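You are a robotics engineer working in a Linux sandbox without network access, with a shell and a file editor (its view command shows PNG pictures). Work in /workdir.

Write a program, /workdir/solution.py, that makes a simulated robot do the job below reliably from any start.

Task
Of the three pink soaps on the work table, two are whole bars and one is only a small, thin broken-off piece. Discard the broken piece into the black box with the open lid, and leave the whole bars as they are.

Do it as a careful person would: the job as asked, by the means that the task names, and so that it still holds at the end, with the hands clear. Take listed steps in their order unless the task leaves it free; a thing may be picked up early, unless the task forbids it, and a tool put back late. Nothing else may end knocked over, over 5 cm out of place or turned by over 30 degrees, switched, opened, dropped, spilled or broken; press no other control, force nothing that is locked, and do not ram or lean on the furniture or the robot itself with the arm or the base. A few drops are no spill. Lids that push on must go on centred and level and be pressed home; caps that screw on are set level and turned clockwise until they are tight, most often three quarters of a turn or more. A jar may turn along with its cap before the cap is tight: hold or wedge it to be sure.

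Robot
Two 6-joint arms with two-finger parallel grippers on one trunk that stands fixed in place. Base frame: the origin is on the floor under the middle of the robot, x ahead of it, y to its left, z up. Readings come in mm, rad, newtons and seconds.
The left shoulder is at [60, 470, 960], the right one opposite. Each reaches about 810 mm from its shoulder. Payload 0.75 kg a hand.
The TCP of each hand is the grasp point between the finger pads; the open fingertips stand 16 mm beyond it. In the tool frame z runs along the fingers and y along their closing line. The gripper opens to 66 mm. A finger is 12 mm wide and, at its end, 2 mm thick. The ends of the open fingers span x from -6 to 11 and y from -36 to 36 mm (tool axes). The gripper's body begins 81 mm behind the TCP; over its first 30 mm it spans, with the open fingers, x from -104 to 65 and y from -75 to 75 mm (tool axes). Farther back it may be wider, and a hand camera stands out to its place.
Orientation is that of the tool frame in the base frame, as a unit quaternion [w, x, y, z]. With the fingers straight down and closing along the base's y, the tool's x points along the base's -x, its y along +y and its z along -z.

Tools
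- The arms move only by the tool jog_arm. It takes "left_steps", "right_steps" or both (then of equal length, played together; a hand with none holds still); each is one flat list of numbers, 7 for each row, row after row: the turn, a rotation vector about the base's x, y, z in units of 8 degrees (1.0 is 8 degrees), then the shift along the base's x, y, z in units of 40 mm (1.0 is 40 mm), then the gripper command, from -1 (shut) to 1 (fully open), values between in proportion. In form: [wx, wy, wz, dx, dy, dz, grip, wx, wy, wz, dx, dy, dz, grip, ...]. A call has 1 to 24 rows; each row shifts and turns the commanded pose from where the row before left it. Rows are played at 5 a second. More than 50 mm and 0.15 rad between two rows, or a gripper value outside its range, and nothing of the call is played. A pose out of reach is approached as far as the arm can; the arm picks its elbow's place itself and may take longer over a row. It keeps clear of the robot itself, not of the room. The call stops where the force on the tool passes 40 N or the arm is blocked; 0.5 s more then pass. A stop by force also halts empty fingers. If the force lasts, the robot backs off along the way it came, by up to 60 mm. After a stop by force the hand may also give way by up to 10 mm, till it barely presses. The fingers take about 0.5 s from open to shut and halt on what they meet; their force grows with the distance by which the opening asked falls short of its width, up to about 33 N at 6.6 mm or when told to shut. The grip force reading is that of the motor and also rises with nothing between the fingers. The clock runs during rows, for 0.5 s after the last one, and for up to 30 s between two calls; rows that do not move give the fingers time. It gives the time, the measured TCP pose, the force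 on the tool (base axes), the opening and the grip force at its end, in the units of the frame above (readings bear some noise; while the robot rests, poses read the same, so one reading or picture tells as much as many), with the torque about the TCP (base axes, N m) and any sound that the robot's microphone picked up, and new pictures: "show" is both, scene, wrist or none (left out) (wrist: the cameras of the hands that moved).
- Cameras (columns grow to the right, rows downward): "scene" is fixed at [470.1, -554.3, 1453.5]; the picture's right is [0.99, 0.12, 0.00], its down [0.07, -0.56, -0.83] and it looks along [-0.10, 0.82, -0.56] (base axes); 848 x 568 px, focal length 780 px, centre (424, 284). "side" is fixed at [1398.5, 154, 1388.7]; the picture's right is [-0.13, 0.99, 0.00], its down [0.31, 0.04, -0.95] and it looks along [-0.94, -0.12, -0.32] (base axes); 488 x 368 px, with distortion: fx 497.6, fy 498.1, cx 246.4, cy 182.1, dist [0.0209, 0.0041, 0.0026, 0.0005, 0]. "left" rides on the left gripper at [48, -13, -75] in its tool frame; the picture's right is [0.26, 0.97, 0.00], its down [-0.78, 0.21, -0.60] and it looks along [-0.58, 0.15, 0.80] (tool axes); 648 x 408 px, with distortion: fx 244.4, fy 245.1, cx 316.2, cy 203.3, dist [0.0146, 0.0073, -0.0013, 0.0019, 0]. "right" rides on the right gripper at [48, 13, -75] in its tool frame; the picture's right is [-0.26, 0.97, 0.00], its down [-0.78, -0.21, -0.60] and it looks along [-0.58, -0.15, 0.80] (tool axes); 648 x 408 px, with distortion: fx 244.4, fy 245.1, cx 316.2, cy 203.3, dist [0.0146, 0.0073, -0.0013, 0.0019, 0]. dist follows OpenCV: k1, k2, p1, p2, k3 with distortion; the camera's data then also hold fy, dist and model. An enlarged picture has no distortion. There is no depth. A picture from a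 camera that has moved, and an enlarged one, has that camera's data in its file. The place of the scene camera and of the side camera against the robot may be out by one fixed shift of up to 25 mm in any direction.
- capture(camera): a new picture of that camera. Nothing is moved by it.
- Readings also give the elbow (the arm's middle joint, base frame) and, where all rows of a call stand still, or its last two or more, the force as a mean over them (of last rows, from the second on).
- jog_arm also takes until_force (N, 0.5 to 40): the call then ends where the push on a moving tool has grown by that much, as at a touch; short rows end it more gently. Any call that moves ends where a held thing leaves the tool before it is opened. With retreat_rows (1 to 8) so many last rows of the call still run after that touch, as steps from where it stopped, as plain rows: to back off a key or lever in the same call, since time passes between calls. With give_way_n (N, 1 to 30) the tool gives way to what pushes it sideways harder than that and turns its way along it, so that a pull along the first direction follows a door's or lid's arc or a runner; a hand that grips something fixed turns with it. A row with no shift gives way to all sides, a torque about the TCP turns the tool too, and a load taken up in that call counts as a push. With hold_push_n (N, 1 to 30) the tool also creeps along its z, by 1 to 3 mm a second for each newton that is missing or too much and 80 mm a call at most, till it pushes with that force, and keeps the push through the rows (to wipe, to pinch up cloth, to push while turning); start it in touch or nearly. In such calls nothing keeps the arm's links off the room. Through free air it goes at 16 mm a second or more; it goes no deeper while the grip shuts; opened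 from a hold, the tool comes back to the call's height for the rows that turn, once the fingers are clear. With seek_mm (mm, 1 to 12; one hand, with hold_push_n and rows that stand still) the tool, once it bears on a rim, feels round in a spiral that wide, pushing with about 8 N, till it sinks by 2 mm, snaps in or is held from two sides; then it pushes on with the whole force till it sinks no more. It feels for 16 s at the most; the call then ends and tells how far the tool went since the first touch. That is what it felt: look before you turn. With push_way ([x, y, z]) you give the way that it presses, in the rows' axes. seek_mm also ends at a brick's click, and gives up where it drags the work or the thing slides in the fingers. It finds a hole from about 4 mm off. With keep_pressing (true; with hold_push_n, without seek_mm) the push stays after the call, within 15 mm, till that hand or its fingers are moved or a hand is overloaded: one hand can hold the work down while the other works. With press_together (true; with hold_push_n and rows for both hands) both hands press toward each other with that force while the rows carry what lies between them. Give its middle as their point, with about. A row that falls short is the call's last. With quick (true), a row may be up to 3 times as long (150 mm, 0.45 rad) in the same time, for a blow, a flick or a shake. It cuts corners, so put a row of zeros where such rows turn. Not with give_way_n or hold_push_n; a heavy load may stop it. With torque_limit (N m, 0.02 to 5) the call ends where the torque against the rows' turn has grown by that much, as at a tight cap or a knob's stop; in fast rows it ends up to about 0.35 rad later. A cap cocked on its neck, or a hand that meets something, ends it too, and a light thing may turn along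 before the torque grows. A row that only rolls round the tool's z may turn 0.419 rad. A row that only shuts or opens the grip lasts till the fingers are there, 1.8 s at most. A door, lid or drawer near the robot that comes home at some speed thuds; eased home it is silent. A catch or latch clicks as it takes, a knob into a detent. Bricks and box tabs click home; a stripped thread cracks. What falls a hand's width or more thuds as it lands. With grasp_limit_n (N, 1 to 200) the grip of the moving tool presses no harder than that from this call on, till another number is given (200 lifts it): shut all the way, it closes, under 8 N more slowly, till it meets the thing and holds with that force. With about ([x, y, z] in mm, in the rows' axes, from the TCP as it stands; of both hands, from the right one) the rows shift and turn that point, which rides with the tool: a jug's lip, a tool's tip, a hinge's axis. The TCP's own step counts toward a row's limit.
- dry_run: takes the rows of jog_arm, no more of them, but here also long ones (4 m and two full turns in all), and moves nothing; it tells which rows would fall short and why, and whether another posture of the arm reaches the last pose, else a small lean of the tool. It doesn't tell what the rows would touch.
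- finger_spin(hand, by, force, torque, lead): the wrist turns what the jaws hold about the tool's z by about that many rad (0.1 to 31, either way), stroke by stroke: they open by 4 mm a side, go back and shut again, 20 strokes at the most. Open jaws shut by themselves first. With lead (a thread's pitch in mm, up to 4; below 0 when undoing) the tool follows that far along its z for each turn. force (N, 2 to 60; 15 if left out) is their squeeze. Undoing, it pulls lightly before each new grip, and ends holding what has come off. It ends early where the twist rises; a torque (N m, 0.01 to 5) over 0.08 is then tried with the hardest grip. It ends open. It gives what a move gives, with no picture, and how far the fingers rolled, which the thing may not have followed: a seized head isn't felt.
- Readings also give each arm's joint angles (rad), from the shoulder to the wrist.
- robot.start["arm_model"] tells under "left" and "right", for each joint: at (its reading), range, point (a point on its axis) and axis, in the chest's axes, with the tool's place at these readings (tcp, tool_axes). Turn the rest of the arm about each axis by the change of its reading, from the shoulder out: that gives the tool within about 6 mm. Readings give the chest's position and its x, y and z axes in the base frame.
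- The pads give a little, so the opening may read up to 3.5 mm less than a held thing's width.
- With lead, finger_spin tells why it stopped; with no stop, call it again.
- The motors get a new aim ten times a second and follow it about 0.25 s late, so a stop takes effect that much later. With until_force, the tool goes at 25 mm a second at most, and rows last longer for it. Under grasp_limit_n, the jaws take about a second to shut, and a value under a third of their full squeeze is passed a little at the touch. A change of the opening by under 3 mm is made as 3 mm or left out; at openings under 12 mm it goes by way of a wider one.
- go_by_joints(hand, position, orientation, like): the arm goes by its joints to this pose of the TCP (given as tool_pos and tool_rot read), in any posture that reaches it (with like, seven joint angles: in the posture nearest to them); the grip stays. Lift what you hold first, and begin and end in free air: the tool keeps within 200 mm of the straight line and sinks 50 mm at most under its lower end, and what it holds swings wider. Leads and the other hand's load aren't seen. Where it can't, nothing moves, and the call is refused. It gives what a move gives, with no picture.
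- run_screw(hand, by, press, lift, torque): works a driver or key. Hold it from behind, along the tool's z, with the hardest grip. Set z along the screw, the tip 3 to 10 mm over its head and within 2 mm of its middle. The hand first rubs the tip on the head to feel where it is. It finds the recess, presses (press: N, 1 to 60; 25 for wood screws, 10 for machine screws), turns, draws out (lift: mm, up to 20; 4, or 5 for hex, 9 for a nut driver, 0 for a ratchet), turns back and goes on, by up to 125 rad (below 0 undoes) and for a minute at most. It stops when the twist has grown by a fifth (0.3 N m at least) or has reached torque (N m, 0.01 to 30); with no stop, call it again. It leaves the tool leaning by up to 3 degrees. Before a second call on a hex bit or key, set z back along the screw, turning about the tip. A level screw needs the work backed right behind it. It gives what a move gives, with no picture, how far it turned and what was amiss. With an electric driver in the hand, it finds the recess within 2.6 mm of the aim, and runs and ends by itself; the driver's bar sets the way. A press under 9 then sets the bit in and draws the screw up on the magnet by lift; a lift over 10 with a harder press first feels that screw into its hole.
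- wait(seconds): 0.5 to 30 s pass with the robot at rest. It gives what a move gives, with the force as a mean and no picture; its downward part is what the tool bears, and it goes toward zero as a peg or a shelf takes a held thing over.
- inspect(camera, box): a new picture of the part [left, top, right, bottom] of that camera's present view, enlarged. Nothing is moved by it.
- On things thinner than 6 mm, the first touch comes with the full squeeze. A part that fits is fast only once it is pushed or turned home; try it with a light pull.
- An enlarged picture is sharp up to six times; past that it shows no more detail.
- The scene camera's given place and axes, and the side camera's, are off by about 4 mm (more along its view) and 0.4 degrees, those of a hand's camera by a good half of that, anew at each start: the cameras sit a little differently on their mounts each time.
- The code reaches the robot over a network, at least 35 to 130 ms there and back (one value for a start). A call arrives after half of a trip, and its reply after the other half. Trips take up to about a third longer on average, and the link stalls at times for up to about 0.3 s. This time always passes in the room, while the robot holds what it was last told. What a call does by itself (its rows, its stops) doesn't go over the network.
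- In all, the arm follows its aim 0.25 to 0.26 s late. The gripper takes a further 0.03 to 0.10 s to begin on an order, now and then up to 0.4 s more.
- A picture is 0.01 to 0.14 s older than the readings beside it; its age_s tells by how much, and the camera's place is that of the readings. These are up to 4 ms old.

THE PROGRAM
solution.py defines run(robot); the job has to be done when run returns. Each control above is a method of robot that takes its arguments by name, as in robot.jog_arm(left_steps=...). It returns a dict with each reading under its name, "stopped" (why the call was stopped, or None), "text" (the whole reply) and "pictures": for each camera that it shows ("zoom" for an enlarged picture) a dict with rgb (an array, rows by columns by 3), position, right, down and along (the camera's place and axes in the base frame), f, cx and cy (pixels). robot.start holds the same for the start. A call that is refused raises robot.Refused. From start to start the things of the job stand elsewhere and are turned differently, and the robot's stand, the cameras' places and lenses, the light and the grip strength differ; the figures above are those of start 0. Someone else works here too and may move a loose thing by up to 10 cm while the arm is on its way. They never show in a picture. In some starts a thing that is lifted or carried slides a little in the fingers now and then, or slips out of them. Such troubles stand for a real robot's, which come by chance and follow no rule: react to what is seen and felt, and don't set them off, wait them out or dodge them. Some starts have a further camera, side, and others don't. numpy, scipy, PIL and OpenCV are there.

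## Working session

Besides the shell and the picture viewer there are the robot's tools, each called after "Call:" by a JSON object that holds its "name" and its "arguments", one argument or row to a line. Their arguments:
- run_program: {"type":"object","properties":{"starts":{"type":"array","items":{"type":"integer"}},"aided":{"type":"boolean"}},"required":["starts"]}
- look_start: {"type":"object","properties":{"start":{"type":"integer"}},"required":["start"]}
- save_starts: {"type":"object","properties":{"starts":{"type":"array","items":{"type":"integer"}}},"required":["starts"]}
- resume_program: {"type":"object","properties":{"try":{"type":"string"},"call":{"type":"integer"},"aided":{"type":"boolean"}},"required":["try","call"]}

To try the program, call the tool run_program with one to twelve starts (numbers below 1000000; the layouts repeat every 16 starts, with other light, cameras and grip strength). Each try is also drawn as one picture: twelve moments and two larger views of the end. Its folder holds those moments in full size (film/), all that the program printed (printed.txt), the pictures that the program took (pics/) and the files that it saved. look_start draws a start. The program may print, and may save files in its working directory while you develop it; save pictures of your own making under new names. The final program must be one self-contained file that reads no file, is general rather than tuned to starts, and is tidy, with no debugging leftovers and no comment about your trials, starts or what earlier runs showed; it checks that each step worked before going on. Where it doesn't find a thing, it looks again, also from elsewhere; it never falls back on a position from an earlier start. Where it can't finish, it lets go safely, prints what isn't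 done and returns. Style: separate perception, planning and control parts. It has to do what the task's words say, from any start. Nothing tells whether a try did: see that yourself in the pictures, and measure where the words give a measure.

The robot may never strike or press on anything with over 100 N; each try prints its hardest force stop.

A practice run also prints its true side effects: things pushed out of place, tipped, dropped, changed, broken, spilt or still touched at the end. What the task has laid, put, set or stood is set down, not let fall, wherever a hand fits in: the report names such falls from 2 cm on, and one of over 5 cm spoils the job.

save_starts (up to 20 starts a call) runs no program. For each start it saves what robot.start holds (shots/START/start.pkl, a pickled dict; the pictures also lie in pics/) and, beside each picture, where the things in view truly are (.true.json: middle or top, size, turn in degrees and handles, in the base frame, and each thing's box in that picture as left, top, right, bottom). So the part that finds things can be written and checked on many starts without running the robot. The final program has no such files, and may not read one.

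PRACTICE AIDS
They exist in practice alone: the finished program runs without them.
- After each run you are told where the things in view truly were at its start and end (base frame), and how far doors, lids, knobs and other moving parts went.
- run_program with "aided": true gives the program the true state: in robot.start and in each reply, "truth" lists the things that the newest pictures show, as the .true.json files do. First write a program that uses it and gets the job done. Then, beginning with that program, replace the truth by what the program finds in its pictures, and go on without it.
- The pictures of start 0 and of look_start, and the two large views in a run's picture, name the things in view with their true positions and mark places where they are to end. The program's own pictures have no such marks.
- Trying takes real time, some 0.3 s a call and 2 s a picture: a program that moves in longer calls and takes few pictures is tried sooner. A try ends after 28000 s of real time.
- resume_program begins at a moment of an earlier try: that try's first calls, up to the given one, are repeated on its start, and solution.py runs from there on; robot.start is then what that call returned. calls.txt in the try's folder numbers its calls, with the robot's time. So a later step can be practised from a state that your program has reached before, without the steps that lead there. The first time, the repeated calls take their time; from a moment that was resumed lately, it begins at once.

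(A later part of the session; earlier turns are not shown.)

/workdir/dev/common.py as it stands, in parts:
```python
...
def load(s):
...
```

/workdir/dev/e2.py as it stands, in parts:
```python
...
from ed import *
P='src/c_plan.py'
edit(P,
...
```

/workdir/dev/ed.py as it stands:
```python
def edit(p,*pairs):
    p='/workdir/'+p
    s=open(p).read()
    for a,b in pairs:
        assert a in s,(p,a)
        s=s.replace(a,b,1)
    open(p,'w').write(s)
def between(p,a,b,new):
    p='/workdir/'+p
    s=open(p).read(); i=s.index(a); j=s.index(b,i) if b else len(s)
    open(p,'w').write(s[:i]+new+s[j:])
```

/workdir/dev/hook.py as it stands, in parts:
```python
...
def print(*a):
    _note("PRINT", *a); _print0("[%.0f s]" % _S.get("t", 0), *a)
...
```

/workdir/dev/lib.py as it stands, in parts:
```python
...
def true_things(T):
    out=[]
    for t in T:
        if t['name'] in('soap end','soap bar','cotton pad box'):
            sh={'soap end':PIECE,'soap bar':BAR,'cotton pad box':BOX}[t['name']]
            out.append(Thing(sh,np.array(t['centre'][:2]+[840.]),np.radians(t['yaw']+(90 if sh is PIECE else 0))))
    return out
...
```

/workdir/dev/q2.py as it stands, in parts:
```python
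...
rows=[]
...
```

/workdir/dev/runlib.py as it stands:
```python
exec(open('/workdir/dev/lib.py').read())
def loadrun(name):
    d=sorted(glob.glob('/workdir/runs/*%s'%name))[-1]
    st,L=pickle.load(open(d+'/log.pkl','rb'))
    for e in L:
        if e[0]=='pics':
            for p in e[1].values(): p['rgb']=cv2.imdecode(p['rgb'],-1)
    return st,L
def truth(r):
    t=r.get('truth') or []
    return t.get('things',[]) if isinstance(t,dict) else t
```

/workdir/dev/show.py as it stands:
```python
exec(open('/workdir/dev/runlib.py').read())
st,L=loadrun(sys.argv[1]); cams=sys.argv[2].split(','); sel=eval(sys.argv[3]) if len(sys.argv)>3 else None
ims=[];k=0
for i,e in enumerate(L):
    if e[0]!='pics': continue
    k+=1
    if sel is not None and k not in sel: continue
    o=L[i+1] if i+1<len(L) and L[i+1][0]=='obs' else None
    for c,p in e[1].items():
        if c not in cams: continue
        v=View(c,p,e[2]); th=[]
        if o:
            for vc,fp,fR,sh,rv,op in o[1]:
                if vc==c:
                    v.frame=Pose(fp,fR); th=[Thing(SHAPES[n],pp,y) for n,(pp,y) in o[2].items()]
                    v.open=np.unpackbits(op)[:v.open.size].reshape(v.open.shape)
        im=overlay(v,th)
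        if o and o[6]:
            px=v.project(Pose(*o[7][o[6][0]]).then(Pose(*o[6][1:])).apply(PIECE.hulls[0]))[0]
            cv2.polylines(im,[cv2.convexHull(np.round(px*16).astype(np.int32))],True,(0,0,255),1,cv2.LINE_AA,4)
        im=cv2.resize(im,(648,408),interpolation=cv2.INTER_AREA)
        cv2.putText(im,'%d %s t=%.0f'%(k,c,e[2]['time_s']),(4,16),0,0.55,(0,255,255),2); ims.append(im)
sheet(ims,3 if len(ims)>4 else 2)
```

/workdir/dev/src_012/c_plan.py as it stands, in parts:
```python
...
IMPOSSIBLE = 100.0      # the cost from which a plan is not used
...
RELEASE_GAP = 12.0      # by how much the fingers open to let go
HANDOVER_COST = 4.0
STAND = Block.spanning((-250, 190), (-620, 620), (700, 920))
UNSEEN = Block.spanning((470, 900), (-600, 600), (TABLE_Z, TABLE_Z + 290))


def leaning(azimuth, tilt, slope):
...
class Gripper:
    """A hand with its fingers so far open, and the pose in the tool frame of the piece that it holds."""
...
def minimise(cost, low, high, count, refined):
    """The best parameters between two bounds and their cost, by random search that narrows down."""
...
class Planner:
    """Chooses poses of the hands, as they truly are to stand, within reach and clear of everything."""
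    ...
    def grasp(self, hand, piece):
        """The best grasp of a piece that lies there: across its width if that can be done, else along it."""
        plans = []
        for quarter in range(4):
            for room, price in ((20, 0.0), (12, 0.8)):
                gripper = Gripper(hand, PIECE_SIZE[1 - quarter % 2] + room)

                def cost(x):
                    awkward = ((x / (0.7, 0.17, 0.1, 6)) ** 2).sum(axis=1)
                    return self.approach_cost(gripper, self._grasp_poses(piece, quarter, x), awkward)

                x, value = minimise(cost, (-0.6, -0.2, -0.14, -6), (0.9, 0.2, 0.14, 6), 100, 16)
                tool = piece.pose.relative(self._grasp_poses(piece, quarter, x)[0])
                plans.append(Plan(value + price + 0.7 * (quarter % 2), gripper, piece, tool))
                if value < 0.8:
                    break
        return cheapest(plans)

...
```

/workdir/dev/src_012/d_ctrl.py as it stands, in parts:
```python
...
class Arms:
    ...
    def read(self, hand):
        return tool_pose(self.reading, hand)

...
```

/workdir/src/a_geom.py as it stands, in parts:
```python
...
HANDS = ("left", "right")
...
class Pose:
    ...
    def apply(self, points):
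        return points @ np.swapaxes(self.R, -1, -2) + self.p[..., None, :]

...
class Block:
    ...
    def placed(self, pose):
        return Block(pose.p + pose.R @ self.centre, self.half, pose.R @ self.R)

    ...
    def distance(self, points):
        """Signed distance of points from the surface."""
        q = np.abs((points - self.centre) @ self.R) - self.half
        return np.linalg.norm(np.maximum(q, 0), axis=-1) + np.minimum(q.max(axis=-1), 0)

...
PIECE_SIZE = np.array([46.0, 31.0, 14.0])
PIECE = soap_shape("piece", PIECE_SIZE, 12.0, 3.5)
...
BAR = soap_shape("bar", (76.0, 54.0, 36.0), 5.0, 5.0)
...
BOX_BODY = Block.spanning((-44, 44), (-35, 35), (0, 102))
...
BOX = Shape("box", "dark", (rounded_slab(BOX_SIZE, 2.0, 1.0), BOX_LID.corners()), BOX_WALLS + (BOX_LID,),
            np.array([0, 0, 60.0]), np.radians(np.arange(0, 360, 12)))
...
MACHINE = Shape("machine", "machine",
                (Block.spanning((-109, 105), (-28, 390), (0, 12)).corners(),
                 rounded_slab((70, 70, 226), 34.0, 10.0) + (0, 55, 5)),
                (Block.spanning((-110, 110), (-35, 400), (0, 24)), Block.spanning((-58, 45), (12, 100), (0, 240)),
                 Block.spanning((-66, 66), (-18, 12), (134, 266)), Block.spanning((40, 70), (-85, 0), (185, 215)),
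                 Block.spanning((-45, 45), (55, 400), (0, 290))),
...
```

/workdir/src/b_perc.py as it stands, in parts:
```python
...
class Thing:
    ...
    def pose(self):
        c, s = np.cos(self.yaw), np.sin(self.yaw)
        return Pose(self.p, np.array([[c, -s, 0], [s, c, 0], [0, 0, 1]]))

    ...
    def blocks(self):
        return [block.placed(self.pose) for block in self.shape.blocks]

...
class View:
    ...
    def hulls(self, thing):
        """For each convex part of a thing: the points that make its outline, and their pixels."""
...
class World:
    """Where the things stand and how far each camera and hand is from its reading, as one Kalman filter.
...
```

Call:
{"name": "run_program", "arguments": {
  "starts": [34,35,36,37,38,39,40,41],
  "aided": true
}}

```text
start 34: the program ran to its end; ended at 83 s after 50 calls; force stops 0; side effects: none; picture: runs/013_start34/film.png
truly, at the start (base frame, mm): soap end middle [438.0, 92.0, 847.0], turned 127.0 degrees; cotton pad box middle [571.0, 100.0, 891.0], turned -118.0 degrees; soap bar middle [450.0, 180.0, 858.0], turned 90.0 degrees; soap bar middle [450.0, -70.0, 858.0], turned 160.0 degrees; cotton pad box lid middle [591.0, 89.0, 984.0], turned to 80.0 degrees (shut 0.0, open 80.0); sewing machine stitch length dial middle [620.0, 285.0, 950.0], turned to 0.0 degrees (shut 0.0, open 120.0); sewing machine crank middle [680.0, 217.0, 1040.0], turned to -0.0 degrees (shut 0.0, open 360.0)
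truly, at the end (base frame, mm): cotton pad box middle [571.0, 100.0, 891.0], turned -118.0 degrees; soap bar middle [450.0, 180.0, 858.0], turned 90.0 degrees; sewing machine stitch length dial middle [620.0, 285.0, 950.0], turned to 0.0 degrees (shut 0.0, open 120.0); soap bar middle [450.0, -70.0, 858.0], turned 160.0 degrees; cotton pad box lid middle [591.0, 89.0, 984.0], turned to 80.0 degrees (shut 0.0, open 80.0); sewing machine crank middle [680.0, 217.0, 1040.0], turned to -0.0 degrees (shut 0.0, open 360.0); linen napkin middle [569.0, -429.0, 852.0], its own corners [[709.0, -558.0, 853.0], [699.0, -298.0, 853.0], [436.0, -304.0, 853.0], [446.0, -564.0, 853.0]], 100% lying open
truly, parts that move: cotton pad box lid turns from 0 (shut) to 80 (open) degrees: 80 at the start, 80 to 80 on the way, 80 at the end; sewing machine stitch length dial turns from 0 (shut) to 120 (open) degrees: 0 at the start, 0 to 0 on the way, 0 at the end; sewing machine crank turns from 0 (shut) to 360 (open) degrees: -0 at the start, -0 to -0 on the way, -0 at the end; work table notions top drawer slides from 0 (shut) to 350 (open) mm: 0 at the start, 0 to 0 on the way, 0 at the end; needle bar slides from 0 (shut) to 22 (open) mm: 0 at the start, 0 to 0 on the way, 0 at the end; presser foot slides from 0 (shut) to 25 (open) mm: 0 at the start, 0 to 0 on the way, 0 at the end
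[83 s] Done: the broken piece lies in the box, and the hands are clear.

start 35: the program ran to its end; ended at 139 s after 85 calls; force stops 0; side effects: none; picture: runs/013_start35/film.png
truly, at the start (base frame, mm): soap end middle [408.0, 116.0, 847.0], turned 47.0 degrees; cotton pad box middle [618.0, 159.0, 891.0], turned 15.0 degrees; soap bar middle [450.0, 230.0, 858.0], turned 90.0 degrees; cotton pad box lid middle [612.0, 181.0, 984.0], turned to 80.0 degrees (shut 0.0, open 80.0); soap bar middle [450.0, -20.0, 858.0], turned 160.0 degrees; sewing machine stitch length dial middle [620.0, 335.0, 950.0], turned to 0.0 degrees (shut 0.0, open 120.0); sewing machine crank middle [680.0, 267.0, 1040.0], turned to -0.0 degrees (shut 0.0, open 360.0); linen napkin middle [569.0, -379.0, 852.0], its own corners [[709.0, -508.0, 853.0], [699.0, -248.0, 853.0], [436.0, -254.0, 853.0], [446.0, -514.0, 853.0]], 100% lying open
truly, at the end (base frame, mm): cotton pad box middle [618.0, 158.0, 891.0], turned 16.0 degrees; soap bar middle [448.0, 230.0, 858.0], turned 93.0 degrees; cotton pad box lid middle [612.0, 179.0, 984.0], turned to 79.8 degrees (shut 0.0, open 80.0); sewing machine stitch length dial middle [620.0, 335.0, 950.0], turned to 0.0 degrees (shut 0.0, open 120.0); sewing machine crank middle [680.0, 267.0, 1040.0], turned to -0.0 degrees (shut 0.0, open 360.0); linen napkin middle [569.0, -379.0, 852.0], its own corners [[709.0, -508.0, 853.0], [699.0, -248.0, 853.0], [436.0, -254.0, 853.0], [446.0, -514.0, 853.0]], 100% lying open; soap bar middle [450.0, -20.0, 858.0], turned 160.0 degrees
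truly, parts that move: cotton pad box lid turns from 0 (shut) to 80 (open) degrees: 80 at the start, 79.8 to 80 on the way, 79.8 at the end; sewing machine stitch length dial turns from 0 (shut) to 120 (open) degrees: 0 at the start, 0 to 0 on the way, 0 at the end; sewing machine crank turns from 0 (shut) to 360 (open) degrees: -0 at the start, -0 to -0 on the way, -0 at the end; work table notions top drawer slides from 0 (shut) to 350 (open) mm: 0 at the start, 0 to 0 on the way, 0 at the end; presser foot slides from 0 (shut) to 25 (open) mm: 0 at the start, 0 to 0 on the way, 0 at the end; needle bar slides from 0 (shut) to 22 (open) mm: 0 at the start, 0 to 0 on the way, 0 at the end
[45 s] Setback: the arm was stopped: injected drop at [ 539.5  222.1 1039.4] share 0.92.
[139 s] Done: the broken piece lies in the box, and the hands are clear.

start 36: the program ran to its end; ended at 128 s after 62 calls; force stops 0; side effects: none; picture: runs/013_start36/film.png
truly, at the start (base frame, mm): soap end middle [559.0, 101.0, 847.0], turned 55.0 degrees; cotton pad box middle [605.0, -91.0, 891.0], turned -74.0 degrees; soap bar middle [450.0, -70.0, 858.0], turned 160.0 degrees; soap bar middle [450.0, 180.0, 858.0], turned 90.0 degrees; cotton pad box lid middle [627.0, -85.0, 984.0], turned to 80.0 degrees (shut 0.0, open 80.0); sewing machine stitch length dial middle [620.0, 285.0, 950.0], turned to 0.0 degrees (shut 0.0, open 120.0); sewing machine crank middle [680.0, 217.0, 1040.0], turned to -0.0 degrees (shut 0.0, open 360.0)
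truly, at the end (base frame, mm): soap end middle [705.0, 134.0, 847.0], turned -27.0 degrees; cotton pad box middle [605.0, -91.0, 891.0], turned -74.0 degrees; soap bar middle [450.0, 180.0, 858.0], turned 90.0 degrees; sewing machine stitch length dial middle [620.0, 285.0, 950.0], turned to 0.0 degrees (shut 0.0, open 120.0); soap bar middle [450.0, -70.0, 858.0], turned 160.0 degrees; sewing machine crank middle [680.0, 217.0, 1040.0], turned to -0.0 degrees (shut 0.0, open 360.0); linen napkin middle [569.0, -429.0, 852.0], its own corners [[709.0, -558.0, 853.0], [699.0, -298.0, 853.0], [436.0, -304.0, 853.0], [446.0, -564.0, 853.0]], 100% lying open
truly, parts that move: cotton pad box lid turns from 0 (shut) to 80 (open) degrees: 80 at the start, 80 to 80 on the way, 80 at the end; sewing machine stitch length dial turns from 0 (shut) to 120 (open) degrees: 0 at the start, 0 to 0 on the way, 0 at the end; sewing machine crank turns from 0 (shut) to 360 (open) degrees: -0 at the start, -0 to -0 on the way, -0 at the end; work table notions top drawer slides from 0 (shut) to 350 (open) mm: 0 at the start, 0 to 0 on the way, 0 at the end; needle bar slides from 0 (shut) to 22 (open) mm: 0 at the start, 0 to 0 on the way, 0 at the end
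[52 s] Setback: the arm was stopped: injected drop at [562.8  80.5 974.5] share 0.81.
[79 s] Setback: no hand can get at both the piece and the box.
[95 s] Setback: no hand can get at both the piece and the box.
[112 s] Setback: no hand can get at both the piece and the box.
[128 s] Setback: no hand can get at both the piece and the box.
[128 s] Not done: the broken piece was not seen in the box.

start 37: the program ran to its end; ended at 126 s after 70 calls; force stops 0; side effects: none; picture: runs/013_start37/film.png
truly, at the start (base frame, mm): soap end middle [366.0, 25.0, 847.0], turned 21.0 degrees; cotton pad box middle [562.0, -22.0, 891.0], turned 155.0 degrees; soap bar middle [400.0, -120.0, 858.0], turned 160.0 degrees; soap bar middle [400.0, 130.0, 858.0], turned 90.0 degrees; cotton pad box lid middle [552.0, -42.0, 984.0], turned to 80.0 degrees (shut 0.0, open 80.0); sewing machine stitch length dial middle [570.0, 235.0, 950.0], turned to 0.0 degrees (shut 0.0, open 120.0); sewing machine crank middle [630.0, 168.0, 1040.0], turned to -0.0 degrees (shut 0.0, open 360.0)
truly, at the end (base frame, mm): soap end middle [550.0, -20.0, 851.0], turned 29.0 degrees; cotton pad box middle [563.0, -21.0, 891.0], turned 155.0 degrees; soap bar middle [400.0, 130.0, 858.0], turned 90.0 degrees; sewing machine stitch length dial middle [570.0, 235.0, 950.0], turned to 0.0 degrees (shut 0.0, open 120.0); soap bar middle [400.0, -120.0, 858.0], turned 160.0 degrees; thread spool middle [370.0, 570.0, 865.0], turned 90.0 degrees; sewing machine crank middle [630.0, 168.0, 1040.0], turned to -0.0 degrees (shut 0.0, open 360.0); presser foot middle [633.0, 486.0, 1060.0], slid to 0.0 (shut 0.0, open 25.0); linen napkin middle [519.0, -478.0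, 852.0], its own corners [[659.0, -608.0, 853.0], [649.0, -347.0, 853.0], [386.0, -354.0, 853.0], [396.0, -614.0, 853.0]], 100% lying open; cotton pad box lid middle [553.0, -41.0, 984.0], turned to 80.0 degrees (shut 0.0, open 80.0); needle bar middle [612.0, 486.0, 955.0], slid to 0.0 (shut 0.0, open 22.0); thread spool middle [370.0, 625.0, 865.0], turned 90.0 degrees
truly, parts that move: cotton pad box lid turns from 0 (shut) to 80 (open) degrees: 80 at the start, 80 to 80 on the way, 80 at the end; sewing machine stitch length dial turns from 0 (shut) to 120 (open) degrees: 0 at the start, 0 to 0 on the way, 0 at the end; sewing machine crank turns from 0 (shut) to 360 (open) degrees: -0 at the start, -0 to -0 on the way, -0 at the end; presser foot slides from 0 (shut) to 25 (open) mm: 0 at the start, 0 to 0 on the way, 0 at the end; needle bar slides from 0 (shut) to 22 (open) mm: 0 at the start, 0 to 0 on the way, 0 at the end; work table notions top drawer slides from 0 (shut) to 350 (open) mm: 0 at the start, 0 to 0 on the way, 0 at the end
[30 s] Setback: the piece is no longer where it was.
[126 s] Done: the broken piece lies in the box, and the hands are clear.

start 38: the program ran to its end; ended at 151 s after 93 calls; force stops 0; side effects: none; picture: runs/013_start38/film.png
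truly, at the start (base frame, mm): soap end middle [496.0, 205.0, 847.0], turned -152.0 degrees; cotton pad box middle [563.0, 25.0, 891.0], turned 25.0 degrees; soap bar middle [400.0, 30.0, 858.0], turned 160.0 degrees; soap bar middle [400.0, 280.0, 858.0], turned 90.0 degrees; cotton pad box lid middle [553.0, 46.0, 984.0], turned to 80.0 degrees (shut 0.0, open 80.0); sewing machine crank middle [630.0, 317.0, 1040.0], turned to -0.0 degrees (shut 0.0, open 360.0); sewing machine stitch length dial middle [570.0, 385.0, 950.0], turned to 0.0 degrees (shut 0.0, open 120.0)
truly, at the end (base frame, mm): soap end middle [545.0, 28.0, 851.0], turned 158.0 degrees; cotton pad box middle [565.0, 26.0, 891.0], turned 26.0 degrees; soap bar middle [400.0, 280.0, 858.0], turned 90.0 degrees; linen napkin middle [519.0, -329.0, 852.0], its own corners [[659.0, -458.0, 853.0], [649.0, -198.0, 853.0], [386.0, -204.0, 853.0], [396.0, -464.0, 853.0]], 100% lying open; sewing machine stitch length dial middle [570.0, 385.0, 950.0], turned to 0.0 degrees (shut 0.0, open 120.0); sewing machine crank middle [630.0, 317.0, 1040.0], turned to -0.0 degrees (shut 0.0, open 360.0); cotton pad box lid middle [555.0, 47.0, 984.0], turned to 80.0 degrees (shut 0.0, open 80.0); soap bar middle [392.0, 26.0, 858.0], turned 155.0 degrees
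truly, parts that move: cotton pad box lid turns from 0 (shut) to 80 (open) degrees: 80 at the start, 80 to 80 on the way, 80 at the end; sewing machine crank turns from 0 (shut) to 360 (open) degrees: -0 at the start, -0 to -0 on the way, -0 at the end; sewing machine stitch length dial turns from 0 (shut) to 120 (open) degrees: 0 at the start, 0 to 0 on the way, 0 at the end; work table notions top drawer slides from 0 (shut) to 350 (open) mm: 0 at the start, 0 to 0 on the way, 0 at the end; needle bar slides from 0 (shut) to 22 (open) mm: 0 at the start, 0 to 0 on the way, 0 at the end
[47 s] Setback: the arm was stopped: injected drop at [493.4 134.6 958.6] share 0.55.
[151 s] Done: the broken piece lies in the box, and the hands are clear.

start 39: the program ran to its end; ended at 176 s after 111 calls; force stops 0; side effects: none; picture: runs/013_start39/film.png
truly, at the start (base frame, mm): soap end middle [362.0, 97.0, 847.0], turned -62.0 degrees; cotton pad box middle [573.0, -144.0, 891.0], turned -13.0 degrees; soap bar middle [400.0, -70.0, 858.0], turned 160.0 degrees; soap bar middle [400.0, 180.0, 858.0], turned 90.0 degrees; cotton pad box lid middle [578.0, -122.0, 984.0], turned to 80.0 degrees (shut 0.0, open 80.0); sewing machine crank middle [630.0, 217.0, 1040.0], turned to -0.0 degrees (shut 0.0, open 360.0); sewing machine stitch length dial middle [570.0, 285.0, 950.0], turned to 0.0 degrees (shut 0.0, open 120.0); linen napkin middle [519.0, -429.0, 852.0], its own corners [[659.0, -558.0, 853.0], [649.0, -298.0, 853.0], [386.0, -304.0, 853.0], [396.0, -564.0, 853.0]], 100% lying open
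truly, at the end (base frame, mm): soap end middle [575.0, -136.0, 860.0], turned -19.0 degrees; cotton pad box middle [573.0, -143.0, 891.0], turned -13.0 degrees; soap bar middle [400.0, 180.0, 858.0], turned 90.0 degrees; sewing machine stitch length dial middle [570.0, 285.0, 950.0], turned to 0.0 degrees (shut 0.0, open 120.0); sewing machine crank middle [630.0, 217.0, 1040.0], turned to -0.0 degrees (shut 0.0, open 360.0); cotton pad box lid middle [578.0, -121.0, 984.0], turned to 80.0 degrees (shut 0.0, open 80.0); soap bar middle [400.0, -70.0, 858.0], turned 160.0 degrees; linen napkin middle [519.0, -429.0, 852.0], its own corners [[659.0, -558.0, 853.0], [649.0, -298.0, 853.0], [386.0, -304.0, 853.0], [396.0, -564.0, 853.0]], 100% lying open; thread spool middle [370.0, 620.0, 865.0], turned 90.0 degrees; presser foot middle [634.0, 536.0, 1060.0], slid to 0.0 (shut 0.0, open 25.0)
truly, parts that move: cotton pad box lid turns from 0 (shut) to 80 (open) degrees: 80 at the start, 80 to 80 on the way, 80 at the end; sewing machine crank turns from 0 (shut) to 360 (open) degrees: -0 at the start, -0 to -0 on the way, -0 at the end; sewing machine stitch length dial turns from 0 (shut) to 120 (open) degrees: 0 at the start, 0 to 0 on the way, 0 at the end; presser foot slides from 0 (shut) to 25 (open) mm: 0 at the start, 0 to 0 on the way, 0 at the end; work table notions top drawer slides from 0 (shut) to 350 (open) mm: 0 at the start, 0 to 0 on the way, 0 at the end
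[31 s] Setback: the piece is no longer where it was.
[79 s] Setback: the arm was stopped: injected drop at [368.9 -10.3 946.4] share 0.30.
[176 s] Done: the broken piece lies in the box, and the hands are clear.

start 40: the program ran to its end; ended at 144 s after 88 calls; force stops 0; side effects: none; picture: runs/013_start40/film.png
truly, at the start (base frame, mm): soap end middle [410.0, 110.0, 847.0], turned -2.0 degrees; cotton pad box middle [586.0, 51.0, 891.0], turned -42.0 degrees; soap bar middle [450.0, 230.0, 858.0], turned 90.0 degrees; soap bar middle [450.0, -20.0, 858.0], turned 160.0 degrees; cotton pad box lid middle [601.0, 68.0, 984.0], turned to 80.0 degrees (shut 0.0, open 80.0); sewing machine crank middle [680.0, 267.0, 1040.0], turned to -0.0 degrees (shut 0.0, open 360.0); sewing machine stitch length dial middle [620.0, 335.0, 950.0], turned to 0.0 degrees (shut 0.0, open 120.0)
truly, at the end (base frame, mm): soap end middle [574.0, 74.0, 860.0], turned 48.0 degrees; cotton pad box middle [586.0, 51.0, 891.0], turned -42.0 degrees; soap bar middle [450.0, 230.0, 858.0], turned 90.0 degrees; sewing machine stitch length dial middle [620.0, 335.0, 950.0], turned to 0.0 degrees (shut 0.0, open 120.0); linen napkin middle [569.0, -379.0, 852.0], its own corners [[709.0, -508.0, 853.0], [699.0, -248.0, 853.0], [436.0, -254.0, 853.0], [446.0, -514.0, 853.0]], 100% lying open; sewing machine crank middle [680.0, 267.0, 1040.0], turned to -0.0 degrees (shut 0.0, open 360.0); cotton pad box lid middle [601.0, 68.0, 984.0], turned to 80.0 degrees (shut 0.0, open 80.0); soap bar middle [450.0, -20.0, 858.0], turned 160.0 degrees
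truly, parts that move: cotton pad box lid turns from 0 (shut) to 80 (open) degrees: 80 at the start, 80 to 80 on the way, 80 at the end; sewing machine crank turns from 0 (shut) to 360 (open) degrees: -0 at the start, -0 to -0 on the way, -0 at the end; sewing machine stitch length dial turns from 0 (shut) to 120 (open) degrees: 0 at the start, 0 to 0 on the way, 0 at the end; work table notions top drawer slides from 0 (shut) to 350 (open) mm: 0 at the start, 0 to 0 on the way, 0 at the end
[50 s] Setback: the arm was stopped: injected drop at [435.5 137.3 952.7] share 0.36.
[143 s] Done: the broken piece lies in the box, and the hands are clear.

start 41: the program ran to its end; ended at 116 s after 55 calls; force stops 0; side effects: none; picture: runs/013_start41/film.png
truly, at the start (base frame, mm): soap end middle [364.0, 78.0, 847.0], turned -151.0 degrees; cotton pad box middle [567.0, 0.0, 891.0], turned -134.0 degrees; soap bar middle [400.0, -70.0, 858.0], turned 160.0 degrees; soap bar middle [400.0, 180.0, 858.0], turned 90.0 degrees; cotton pad box lid middle [583.0, -16.0, 984.0], turned to 80.0 degrees (shut 0.0, open 80.0); sewing machine crank middle [630.0, 217.0, 1040.0], turned to -0.0 degrees (shut 0.0, open 360.0); sewing machine stitch length dial middle [570.0, 285.0, 950.0], turned to 0.0 degrees (shut 0.0, open 120.0)
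truly, at the end (base frame, mm): soap end middle [683.0, 166.0, 847.0], turned 114.0 degrees; cotton pad box middle [567.0, 0.0, 891.0], turned -134.0 degrees; soap bar middle [400.0, 180.0, 858.0], turned 90.0 degrees; sewing machine stitch length dial middle [570.0, 285.0, 950.0], turned to 0.0 degrees (shut 0.0, open 120.0); sewing machine crank middle [630.0, 217.0, 1040.0], turned to -0.0 degrees (shut 0.0, open 360.0); soap bar middle [400.0, -70.0, 858.0], turned 160.0 degrees; linen napkin middle [519.0, -429.0, 852.0], its own corners [[659.0, -558.0, 853.0], [649.0, -298.0, 853.0], [386.0, -304.0, 853.0], [396.0, -564.0, 853.0]], 100% lying open; presser foot middle [634.0, 536.0, 1060.0], slid to 0.0 (shut 0.0, open 25.0); thread spool middle [370.0, 620.0, 865.0], turned 90.0 degrees
truly, parts that move: cotton pad box lid turns from 0 (shut) to 80 (open) degrees: 80 at the start, 80 to 80 on the way, 80 at the end; sewing machine crank turns from 0 (shut) to 360 (open) degrees: -0 at the start, -0 to -0 on the way, -0 at the end; sewing machine stitch length dial turns from 0 (shut) to 120 (open) degrees: 0 at the start, 0 to 0 on the way, 0 at the end; presser foot slides from 0 (shut) to 25 (open) mm: 0 at the start, 0 to 0 on the way, 0 at the end; work table notions top drawer slides from 0 (shut) to 350 (open) mm: 0 at the start, 0 to 0 on the way, 0 at the end; needle bar slides from 0 (shut) to 22 (open) mm: 0 at the start, 0 to 0 on the way, 0 at the end
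[53 s] Setback: the arm was stopped: injected drop at [487.   99.5 971.3] share 0.88.
[62 s] Setback: no hand can get at both the piece and the box.
[81 s] Setback: no hand can get at both the piece and the box.
[98 s] Setback: no hand can get at both the piece and the box.
[115 s] Setback: no hand can get at both the piece and the box.
[115 s] Not done: the broken piece was not seen in the box.
```

```bash
cd /workdir && export OMP_NUM_THREADS=1 OPENBLAS_NUM_THREADS=1 && for s in 36 41; do grep -A22 injected runs/013_start$s/notes.txt | cut -c1-200; echo; done; echo; grep -h "PRINT" runs/0{08,10,11,12}*/notes.txt | sed -E 's/^ *[0-9.]+ //' | cut -c1-90 | sort | uniq -c; python dev/show.py 013_start36 scene,left,right,side "[9]"; cp dev/v.png dev/v1.png;  python dev/show.py 013_start41 scene,left,right,side "[9]"
```

```text
  51.8 PRINT Setback: the arm was stopped: injected drop at [562.8  80.5 974.5] share 0.81.
  53.4 set_opening 0.0s left 66.00 65.90
  54.1 look 8 sl T 1.8s new [] gone [] bx:0.84/0.67 me:0.12/0.00 wit leriscsi doubt 2.0
  54.1 pink_in_box 0.0s left 0.00 of 0
  54.1 viewpoint 0.2s left 48 3.05 [ 552.2  -25.5 1068.1]
  54.1 viewpoint 0.2s right 48 0.94 [ 617.1 -131.6 1097.3]
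  54.1 route 0.0s left True len 417 clr 40.00
  60.6 route 0.0s right True len 400 clr 40.00
  68.6 look 9 sr T 2.1s new [] gone [] bx:0.82/0.38 me:0.12/0.13 wit leriscsi doubt 4.2
  68.6 pink_in_box 0.0s right 0.00 of 4176
  68.6 pink_in_box 0.0s right 0.00 of 4176
  68.6 route 0.0s right True len 394 clr 40.00
  79.3 look 10 sslr T 5.7s new ['piece'] gone [] pe:0.00/0.98/1.00/1.00 bx:0.82/0.61/0.67/0.45 me:0.11/0.06/0.45/0.46 wit leriscsi doubt 4.2 4.1 5.7 4.0
  79.3 grasp 0.1s left cost 15413.35 open 66 tilt 47 cam down rel [-5.3 12.7 20.6] str 0.96 clr -2.86
  79.3 grasp 0.0s right cost 20998.29 open 51 tilt 52 cam down rel [-9.8  3.2 19.1] str 1.19 clr -0.05
  79.3 release 1.3s left cost 4.30 open 46 tilt 68 cam up rel [-30.3 -24.6 126. ] str 0.95 clr 11.57
  79.3 release 2.6s right cost 0.82 open 31 tilt 42 cam up rel [  1.6 -24.2 125. ] str 0.89 clr 14.26
  79.3 choose 4.0s left 15417.64 direct
  79.3 PRINT Setback: no hand can get at both the piece and the box.
  90.6 set_opening 0.0s right 66.00 65.90
  91.4 look 11 sr T 2.8s new [] gone [] pe:0.00/1.00 bx:0.83/0.37 me:0.11/0.48 wit leriscsi doubt 5.3 3.6
  95.2 look 12 sslr T 6.0s new [] gone [] pe:0.00/0.98/1.00/1.00 bx:0.82/0.61/0.66/0.38 me:0.11/0.05/0.44/0.48 wit leriscsi doubt 3.7 3.6 4.8 3.3
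  95.2 grasp 0.1s left cost 15416.59 open 58 tilt 46 cam down rel [-3.9 13.6 20.6] str 0.96 clr -3.02

  53.0 PRINT Setback: the arm was stopped: injected drop at [487.   99.5 971.3] share 0.88.
  54.6 set_opening 0.0s left 66.00 65.90
  55.4 look 8 sl T 1.8s new ['piece'] gone [] pe:0.93/0.44 bx:0.58/0.35 me:0.62/0.00 wit leriscsi doubt 2.2 1.7
  55.4 route 0.0s left True len 357 clr 40.00
  62.4 look 9 sslr T 6.5s new [] gone [] pe:0.93/0.98/0.92/0.01 bx:0.57/0.71/0.85/0.88 me:0.65/0.45/0.47/0.42 wit leriscsi doubt 3.7 3.5 4.2 4.0
  62.4 grasp 0.2s left cost 15552.23 open 51 tilt 51 cam down rel [-17.3   1.2  18.2] str 0.97 clr -8.06
  62.4 grasp 0.0s right cost 21030.29 open 51 tilt 52 cam down rel [-14.6  -2.7  17.8] str 1.19 clr -11.06
  62.4 release 4.0s left cost 0.65 open 31 tilt 50 cam up rel [ -2.2 -20.7 124.3] str 0.89 clr 14.61
  62.4 release 1.7s right cost 1.64 open 31 tilt 63 cam up rel [ 29.2 -19.2 124. ] str 0.89 clr 11.19
  62.4 choose 6.0s left 15552.88 direct
  62.4 PRINT Setback: no hand can get at both the piece and the box.
  76.4 set_opening 0.0s left 66.00 65.90
  77.2 look 10 sl T 2.4s new [] gone [] pe:0.93/0.91 bx:0.57/0.88 me:0.66/0.47 wit leriscsi doubt 3.5 3.2
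  80.6 look 11 sslr T 6.2s new [] gone [] pe:0.92/0.98/0.92/0.06 bx:0.56/0.72/0.87/0.91 me:0.66/0.46/0.46/0.42 wit leriscsi doubt 3.2 3.0 3.9 3.8
  80.6 grasp 0.2s left cost 15592.32 open 43 tilt 52 cam down rel [-14.5   2.   18. ] str 0.96 clr -9.52
  80.6 grasp 0.0s right cost 21013.97 open 43 tilt 52 cam down rel [-17.7  -3.1  18.6] str 1.18 clr -8.09
  80.6 release 3.6s left cost 0.68 open 31 tilt 52 cam up rel [ -0.7 -14.5 121.9] str 0.89 clr 14.41
  80.6 release 1.8s right cost 1.39 open 31 tilt 65 cam up rel [ 30.3 -20.7 125.2] str 0.89 clr 12.79
  80.6 choose 5.6s left 15593.00 direct
  80.6 PRINT Setback: no hand can get at both the piece and the box.
  94.0 set_opening 0.0s left 66.00 65.90
  94.8 look 12 sl T 2.4s new [] gone [] pe:0.92/0.93 bx:0.56/0.88 me:0.66/0.47 wit leriscsi doubt 3.2 2.9
  98.1 look 13 sslr T 6.2s new [] gone [] pe:0.93/0.98/0.91/0.06 bx:0.56/0.71/0.89/0.90 me:0.65/0.46/0.47/0.45 wit leriscsi doubt 3.0 2.8 3.7 3.6


      1 PRINT ", line 1486, in run
     26 PRINT Done: the broken piece lies in the box, and the hands are clear.
      5 PRINT Done: the broken piece lies in the box.
      1 PRINT Not done: the broken piece was not seen in the box.
      1 PRINT Not done: the broken piece was not seen in the box. The hands are not clear.
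      1 PRINT Setback: the arm stopped (stopped in row 10 (left hand): the force on the tool passe
      1 PRINT Setback: the arm stopped (stopped in row 11 (left hand): the force on the tool passe
      1 PRINT Setback: the arm stopped (stopped in row 12 (left hand): the arm was blocked (hand o
      1 PRINT Setback: the arm stopped (stopped in row 12 (left hand): the force on the tool passe
      1 PRINT Setback: the arm stopped (stopped in row 17 (left hand): the force on the tool passe
      1 PRINT Setback: the arm stopped (stopped in row 3 (left hand): the force on the tool passed
      1 PRINT Setback: the arm stopped (stopped in row 4 (left hand): the force on the tool passed
      4 PRINT Setback: the arm stopped (stopped in row 5 (left hand): the force on the tool passed
      1 PRINT Setback: the arm stopped (stopped in row 6 (left hand): the arm was blocked (hand on
      4 PRINT Setback: the arm stopped (stopped in row 6 (left hand): the force on the tool passed
      2 PRINT Setback: the arm stopped (stopped in row 7 (left hand): the force on the tool passed
      1 PRINT Setback: the arm stopped (stopped in row 8 (left hand): the arm was blocked (hand on
      1 PRINT Setback: the arm stopped (stopped in row 9 (left hand): the arm was blocked (hand on
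      1 PRINT Setback: the box is no longer where it was.
      1 PRINT Setback: the hand's camera does not show the piece.
      1 PRINT Setback: the left hand did not get to its place.
      5 PRINT Setback: the piece is no longer where it was.
      5 PRINT Setback: the piece is nowhere to be seen.
      1 PRINT Setback: the right hand has no clear way.
      5 PRINT Setback: there is less room than was planned for.
```

View /workdir/dev/v1.png

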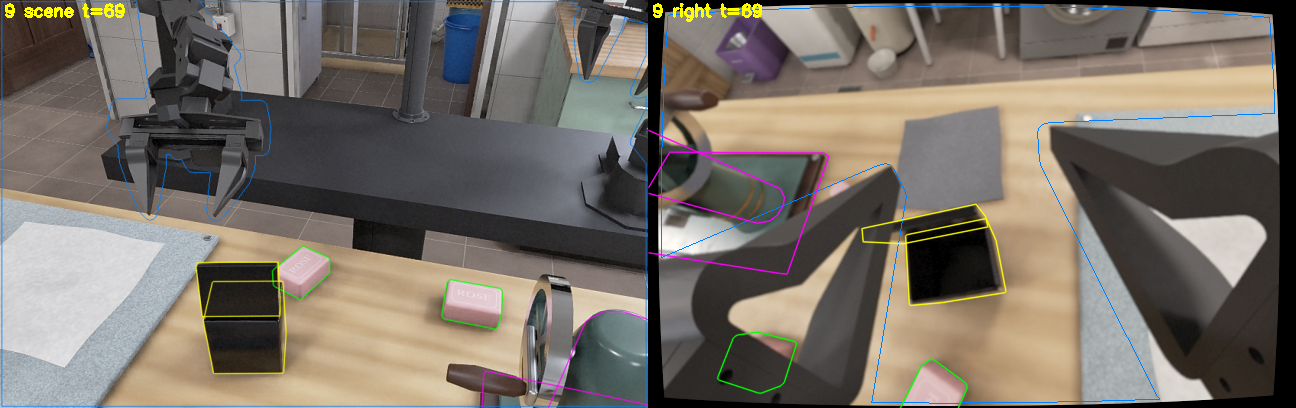

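View /workdir/dev/v.png

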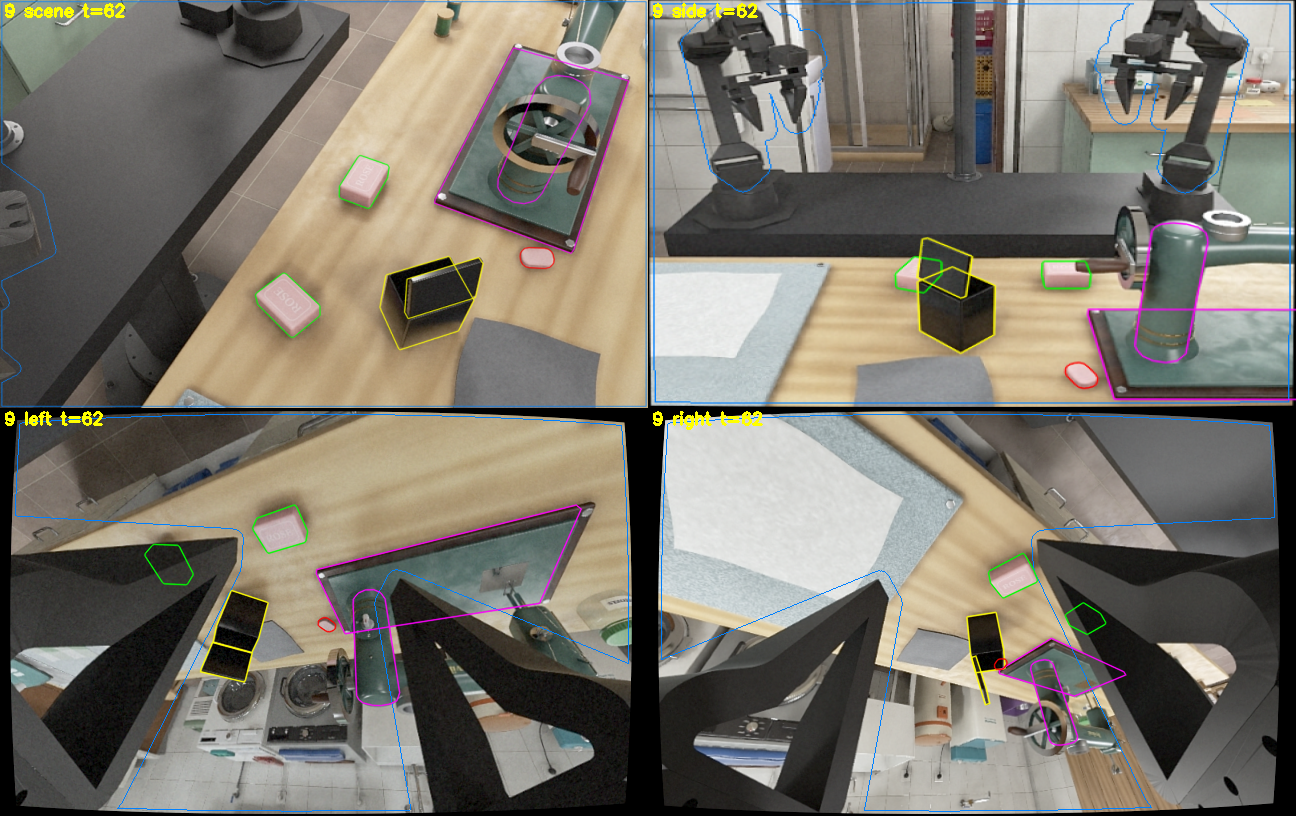

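```bash
cd /workdir && export OMP_NUM_THREADS=1 OPENBLAS_NUM_THREADS=1 && cat > dev/sl.py <<'EOF'
# the true place of the piece in the tool frame (as read) over the looks while it is held
exec(open('/workdir/dev/runlib.py').read())
for name in sys.argv[1:]:
    st,L=pickle.load(open(sorted(glob.glob('/workdir/runs/*%s'%name))[-1]+'/log.pkl','rb')); out=[]
    for i,e in enumerate(L[:-1]):
        if e[0]=='pics' and L[i+1][0]=='obs' and L[i+1][6]:
            h,p,R=L[i+1][6]; c=p+R@PIECE.core
            out.append('%.0f:(%.0f,%.0f|%.1f)'%(e[2]['time_s'],c[0],c[2],e[2][h+'_gripper_width']))
    print(name,' '.join(out))
EOF
python dev/sl.py $(cd runs; ls -d 008* 010* 011* 012* 013*) | cut -c1-210
```

```text
008_start1 56:(-1,16|29.7) 69:(-1,17|29.7) 72:(-1,17|29.7) 77:(-1,17|29.7) 81:(-1,17|29.7) 84:(-1,17|29.7) 86:(-0,17|29.7)
008_start2 56:(2,14|30.0) 65:(10,14|29.6) 67:(10,15|29.6) 72:(13,15|29.6) 74:(12,16|29.6) 78:(12,16|29.6) 83:(13,16|29.6) 90:(17,17|29.4) 99:(17,18|29.4) 101:(17,18|29.4) 106:(17,18|29.4) 110:(16,19|29.4) 113:(
008_start3 68:(0,12|29.9) 79:(-3,12|29.7) 82:(-3,12|29.7) 86:(-3,12|29.7) 88:(-3,13|29.7) 91:(-3,13|29.7)
008_start4 53:(2,14|29.6) 62:(2,14|29.6) 64:(2,13|29.6) 67:(2,12|29.6) 70:(2,12|29.6) 73:(-4,12|29.6) 79:(-10,16|29.6)
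008_start5 85:(-2,14|30.3) 105:(2,15|30.0) 108:(2,15|30.0) 112:(2,15|30.0) 114:(2,16|30.0) 117:(2,15|30.0)
008_start6 57:(1,10|30.1) 70:(-0,10|30.1) 76:(-0,10|30.1) 80:(-0,10|30.1) 82:(-0,10|30.1)
010_start10 74:(2,12|30.1) 84:(1,10|30.1) 89:(1,10|30.1) 92:(1,10|30.1) 95:(1,10|30.1)
010_start11 47:(2,15|30.6) 49:(2,15|30.6) 60:(3,14|30.6) 65:(3,14|30.6) 67:(3,14|30.6) 70:(3,14|30.6) 75:(3,14|30.6) 117:(0,13|29.8) 126:(0,13|29.8) 138:(0,13|29.8) 147:(0,13|30.0) 151:(0,13|29.8) 166:(0,9|29.8
010_start12 46:(2,15|30.0) 61:(-2,16|29.6) 65:(-2,16|29.6) 70:(-2,16|29.6) 74:(-2,16|29.6) 76:(-2,16|29.6)
010_start14 40:(0,12|29.8) 53:(1,11|29.8) 58:(1,11|29.8) 60:(1,11|29.8) 62:(1,11|29.8)
010_start15 49:(-0,13|30.5) 57:(-0,13|30.0) 62:(-0,11|30.0) 67:(-0,11|30.0) 70:(-0,11|30.0) 72:(-0,11|30.0)
010_start2 47:(2,12|30.0) 56:(3,13|30.0) 61:(3,13|30.0) 63:(3,13|30.0) 66:(3,13|30.0)
010_start8 46:(2,11|29.9) 58:(2,11|29.9) 60:(2,11|29.9) 64:(2,11|29.9) 67:(2,11|29.9) 69:(2,11|29.9)
010_start9 48:(1,11|30.1) 59:(1,11|30.1) 64:(1,11|30.1) 68:(1,11|30.1) 71:(1,11|30.1)
011_start11 46:(2,14|30.2) 56:(9,9|29.8) 59:(9,9|29.8) 65:(9,9|29.8) 68:(9,9|29.8) 70:(9,9|29.8)
011_start16 79:(2,12|44.7) 87:(-0,13|44.7) 90:(-0,13|44.7) 94:(-0,13|44.7) 97:(-0,13|44.7) 99:(-0,13|44.7)
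011_start17 42:(2,15|29.6) 55:(-2,16|29.6) 60:(-2,16|29.6) 62:(-2,16|29.6) 65:(-2,16|29.6)
011_start18 44:(1,13|30.0) 54:(3,11|30.0) 56:(3,11|30.0) 60:(3,11|30.0) 63:(3,11|30.0) 65:(3,11|30.0)
011_start19 47:(2,12|29.9) 58:(3,12|29.9) 61:(3,12|29.9) 64:(3,12|29.9) 66:(3,12|29.9) 68:(3,12|29.9)
011_start20 41:(1,14|29.9) 52:(1,14|29.9) 54:(1,14|29.9) 62:(1,14|29.9) 66:(1,14|29.9) 68:(1,14|29.9)
011_start21 44:(1,13|30.0) 59:(7,9|30.0) 62:(7,9|30.0) 66:(7,9|30.0) 69:(7,9|30.0) 71:(7,9|30.0)
011_start8 76:(2,12|29.9) 86:(2,12|29.9) 88:(2,12|29.9) 91:(2,12|29.9) 94:(2,12|29.9) 96:(2,12|29.9)
012_start22 86:(-0,12|29.8) 93:(-3,11|29.8) 96:(-3,11|29.8) 100:(-3,11|29.8) 103:(-3,11|29.8) 105:(-3,11|29.8)
012_start23 52:(4,15|30.0) 63:(6,13|30.0) 66:(6,13|30.0) 69:(6,13|30.0) 73:(6,13|30.0) 76:(7,14|30.0)
012_start24 45:(2,11|29.9) 56:(2,11|29.9) 59:(2,11|29.9) 62:(2,11|29.9) 64:(2,11|29.9) 67:(2,11|29.9)
012_start25 42:(1,11|30.2) 53:(-0,9|30.2) 58:(-0,9|30.2) 61:(-0,9|30.2) 64:(-0,9|30.2) 66:(-0,9|30.2)
012_start26 41:(3,12|44.9) 52:(5,13|44.9) 55:(5,13|44.9) 59:(5,13|44.9) 61:(5,13|44.9)
012_start27 47:(3,14|30.4) 57:(2,12|30.4) 62:(2,12|30.4) 65:(2,12|30.4) 67:(2,12|30.4)
012_start28 47:(-0,14|30.0) 62:(-0,14|30.0) 67:(-1,14|30.0) 70:(-1,14|30.0) 73:(-1,14|30.0)
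012_start29 42:(2,14|30.0) 52:(2,14|30.0) 57:(5,13|30.0) 61:(5,13|30.0) 65:(5,13|30.0) 67:(5,13|30.0)
012_start30 50:(1,13|30.2) 64:(4,11|30.2) 69:(4,11|30.2) 72:(4,11|30.2) 74:(4,11|30.2) 77:(4,11|30.2)
012_start31 44:(2,15|30.4) 57:(-0,14|30.4) 59:(-0,14|30.4) 64:(-0,14|30.4) 66:(-0,14|30.2) 68:(-0,14|30.2)
012_start32 42:(-0,14|45.1) 54:(3,15|45.1) 57:(3,15|45.1) 60:(3,15|45.1) 63:(3,15|45.1) 65:(3,15|45.1)
012_start33 46:(3,15|30.0) 58:(-3,15|29.8) 60:(-3,15|29.7) 65:(-3,15|29.7) 68:(-3,15|29.7) 70:(-3,15|29.7)
013_start34 41:(1,14|29.6) 57:(1,14|29.6) 62:(1,14|29.6) 65:(1,14|29.6) 67:(1,14|29.6)
013_start35 37:(1,13|30.0) 88:(4,7|45.9) 106:(-2,12|44.4) 110:(-2,12|44.4) 115:(-2,12|44.4) 119:(-2,12|44.4) 122:(-2,12|44.4)
013_start36 45:(3,13|30.0)
013_start37 73:(0,12|44.8) 93:(0,12|44.8) 99:(0,12|44.8) 101:(0,12|44.8) 104:(0,12|44.8)
013_start38 39:(-1,11|30.1) 101:(-4,15|45.0) 112:(-4,15|45.0) 114:(-5,13|45.0) 119:(-5,13|45.0) 121:(-5,13|45.0) 124:(-5,13|45.0)
013_start39 73:(-1,12|30.2) 128:(1,13|45.0) 138:(1,13|45.0) 140:(1,13|45.0) 143:(1,13|45.0) 147:(1,13|45.0) 149:(1,13|45.0)
013_start40 45:(3,17|30.2) 93:(1,11|29.5) 103:(0,10|29.5) 106:(2,9|29.5) 109:(2,9|29.5) 111:(2,9|29.5) 114:(2,9|29.5) 117:(2,9|29.5)
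013_start41 45:(1,11|30.0)
```

```bash
cd /workdir && export OMP_NUM_THREADS=1 OPENBLAS_NUM_THREADS=1 && cat > dev/g1.py <<'EOF'
# share of places on the table at which some hand finds a grasp
exec(open('/workdir/dev/runlib.py').read())
import time
rng=np.random.default_rng(1); tot=np.zeros(2); t0=time.time(); rows=[]
for s in eval(sys.argv[1]):
    d,T=load(s); w=World(d); tr=true_things(T)
    w.things={'box':[t for t in tr if t.shape is BOX][0]}
    for i,t in enumerate([t for t in tr if t.shape is BAR]): w.things['bar %d'%(i+1)]=t
    cr=[t for t in T if 'crank' in t['name']][0]; m=w.things['machine']=Thing(MACHINE,np.array(cr['pivot'][:2]+[840.]),0.)
    pl=Planner(w); p0=[t for t in tr if t.shape is PIECE][0].p; b=w.things['box'].p; n=0
    while n<14:
        sh=rng.uniform(); p=p0*(1-sh)+b*sh+np.r_[rng.normal(0,75,2),0]; t=Thing(PIECE,p,rng.uniform(0,np.pi))
        pts=t.pose.apply(PIECE.hulls[0])
        if p[0]<m.p[0]-270 or p[1]<m.p[1]-430 or min(bl.distance(pts).min() for o in w.things.values() if o.shape is not PIECE for bl in ([BOX_BODY.placed(o.pose)] if o.shape is BOX else o.blocks()))<0: continue
        n+=1; w.things['piece']=t
        c=min(pl.grasp(h,t).cost for h in HANDS); tot+=[c<IMPOSSIBLE,1]
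        gap=min(bl.distance(pts).min() for o in w.things.values() if o.shape is not PIECE for bl in o.blocks())
        if c>=IMPOSSIBLE: rows.append((s,*p[:2].round(),round(np.degrees(t.yaw)),round(gap)))
print(tot,'%.0fs'%(time.time()-t0)); print(' '.join('%d:(%d,%d,%d|%d)'%r for r in rows))
EOF
python dev/g1.py "range(16)"
```

```text
[198. 224.] 198s
0:(682,56,7|72) 1:(577,-52,146|3) 1:(623,-52,91|47) 1:(453,-113,42|3) 3:(598,220,79|2) 3:(659,102,147|8) 4:(699,76,25|99) 4:(724,-30,128|77) 5:(662,-7,37|23) 6:(699,71,168|76) 6:(695,4,1|54) 8:(663,79,175|16) 9:(690,-48,151|64) 10:(618,-36,55|49) 10:(573,-18,166|24) 10:(466,-105,138|4) 10:(589,-69,83|7) 12:(680,31,29|17) 12:(707,-57,146|51) 12:(726,80,143|87) 13:(589,118,7|33) 13:(606,13,101|19) 13:(697,159,156|16) 14:(605,19,99|62) 15:(669,-9,56|73) 15:(632,-32,137|37)
```

```bash
cd /workdir && export OMP_NUM_THREADS=1 OPENBLAS_NUM_THREADS=1 && python - <<'EOF'
import sys; sys.path.insert(0,'/workdir/dev')
from ed import *
edit('src/c_plan.py',('''            for room, price in ((20, 0.0), (12, 0.8)):
                gripper = Gripper(hand, PIECE_SIZE[1 - quarter % 2] + room)
''','''            for room, skew, price in GRASP_STYLES[:3 - quarter % 2]:
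                gripper = Gripper(hand, PIECE_SIZE[1 - quarter % 2] + room)
'''),('minimise(cost, (-0.6, -0.2, -0.14, -6), (0.9, 0.2, 0.14, 6), 100, 16)','minimise(cost, (-0.6, -skew, -0.14, -6), (0.9, skew, 0.14, 6), 100, 16)'),
('''HANDOVER_COST = 4.0
''','''HANDOVER_COST = 4.0
# The room that the open fingers leave, how far they may stand askew to the piece, and the price of that.
# The last is only for a grasp across the piece's width, where the pads turn it straight as they shut.
GRASP_STYLES = ((20, 0.2, 0.0), (12, 0.2, 0.8), (23, 0.6, 1.5))
'''))
EOF
(python dev/g1.py "range(8)" > dev/o1.txt &); python dev/g1.py "range(8,16)"; sleep 20; cat dev/o1.txt
```

```text
[105. 112.] 137s
8:(700,113,7|65) 10:(471,-53,52|4) 12:(631,80,36|7) 13:(629,38,128|45) 13:(669,24,37|74) 14:(669,-51,168|68) 15:(677,-8,78|80)
[102. 112.] 119s
1:(577,-52,146|3) 1:(623,-52,91|47) 1:(453,-113,42|3) 3:(598,220,79|2) 3:(659,102,147|8) 4:(699,76,25|99) 4:(724,-30,128|77) 5:(662,-7,37|23) 6:(699,71,168|76) 6:(695,4,1|54)
```

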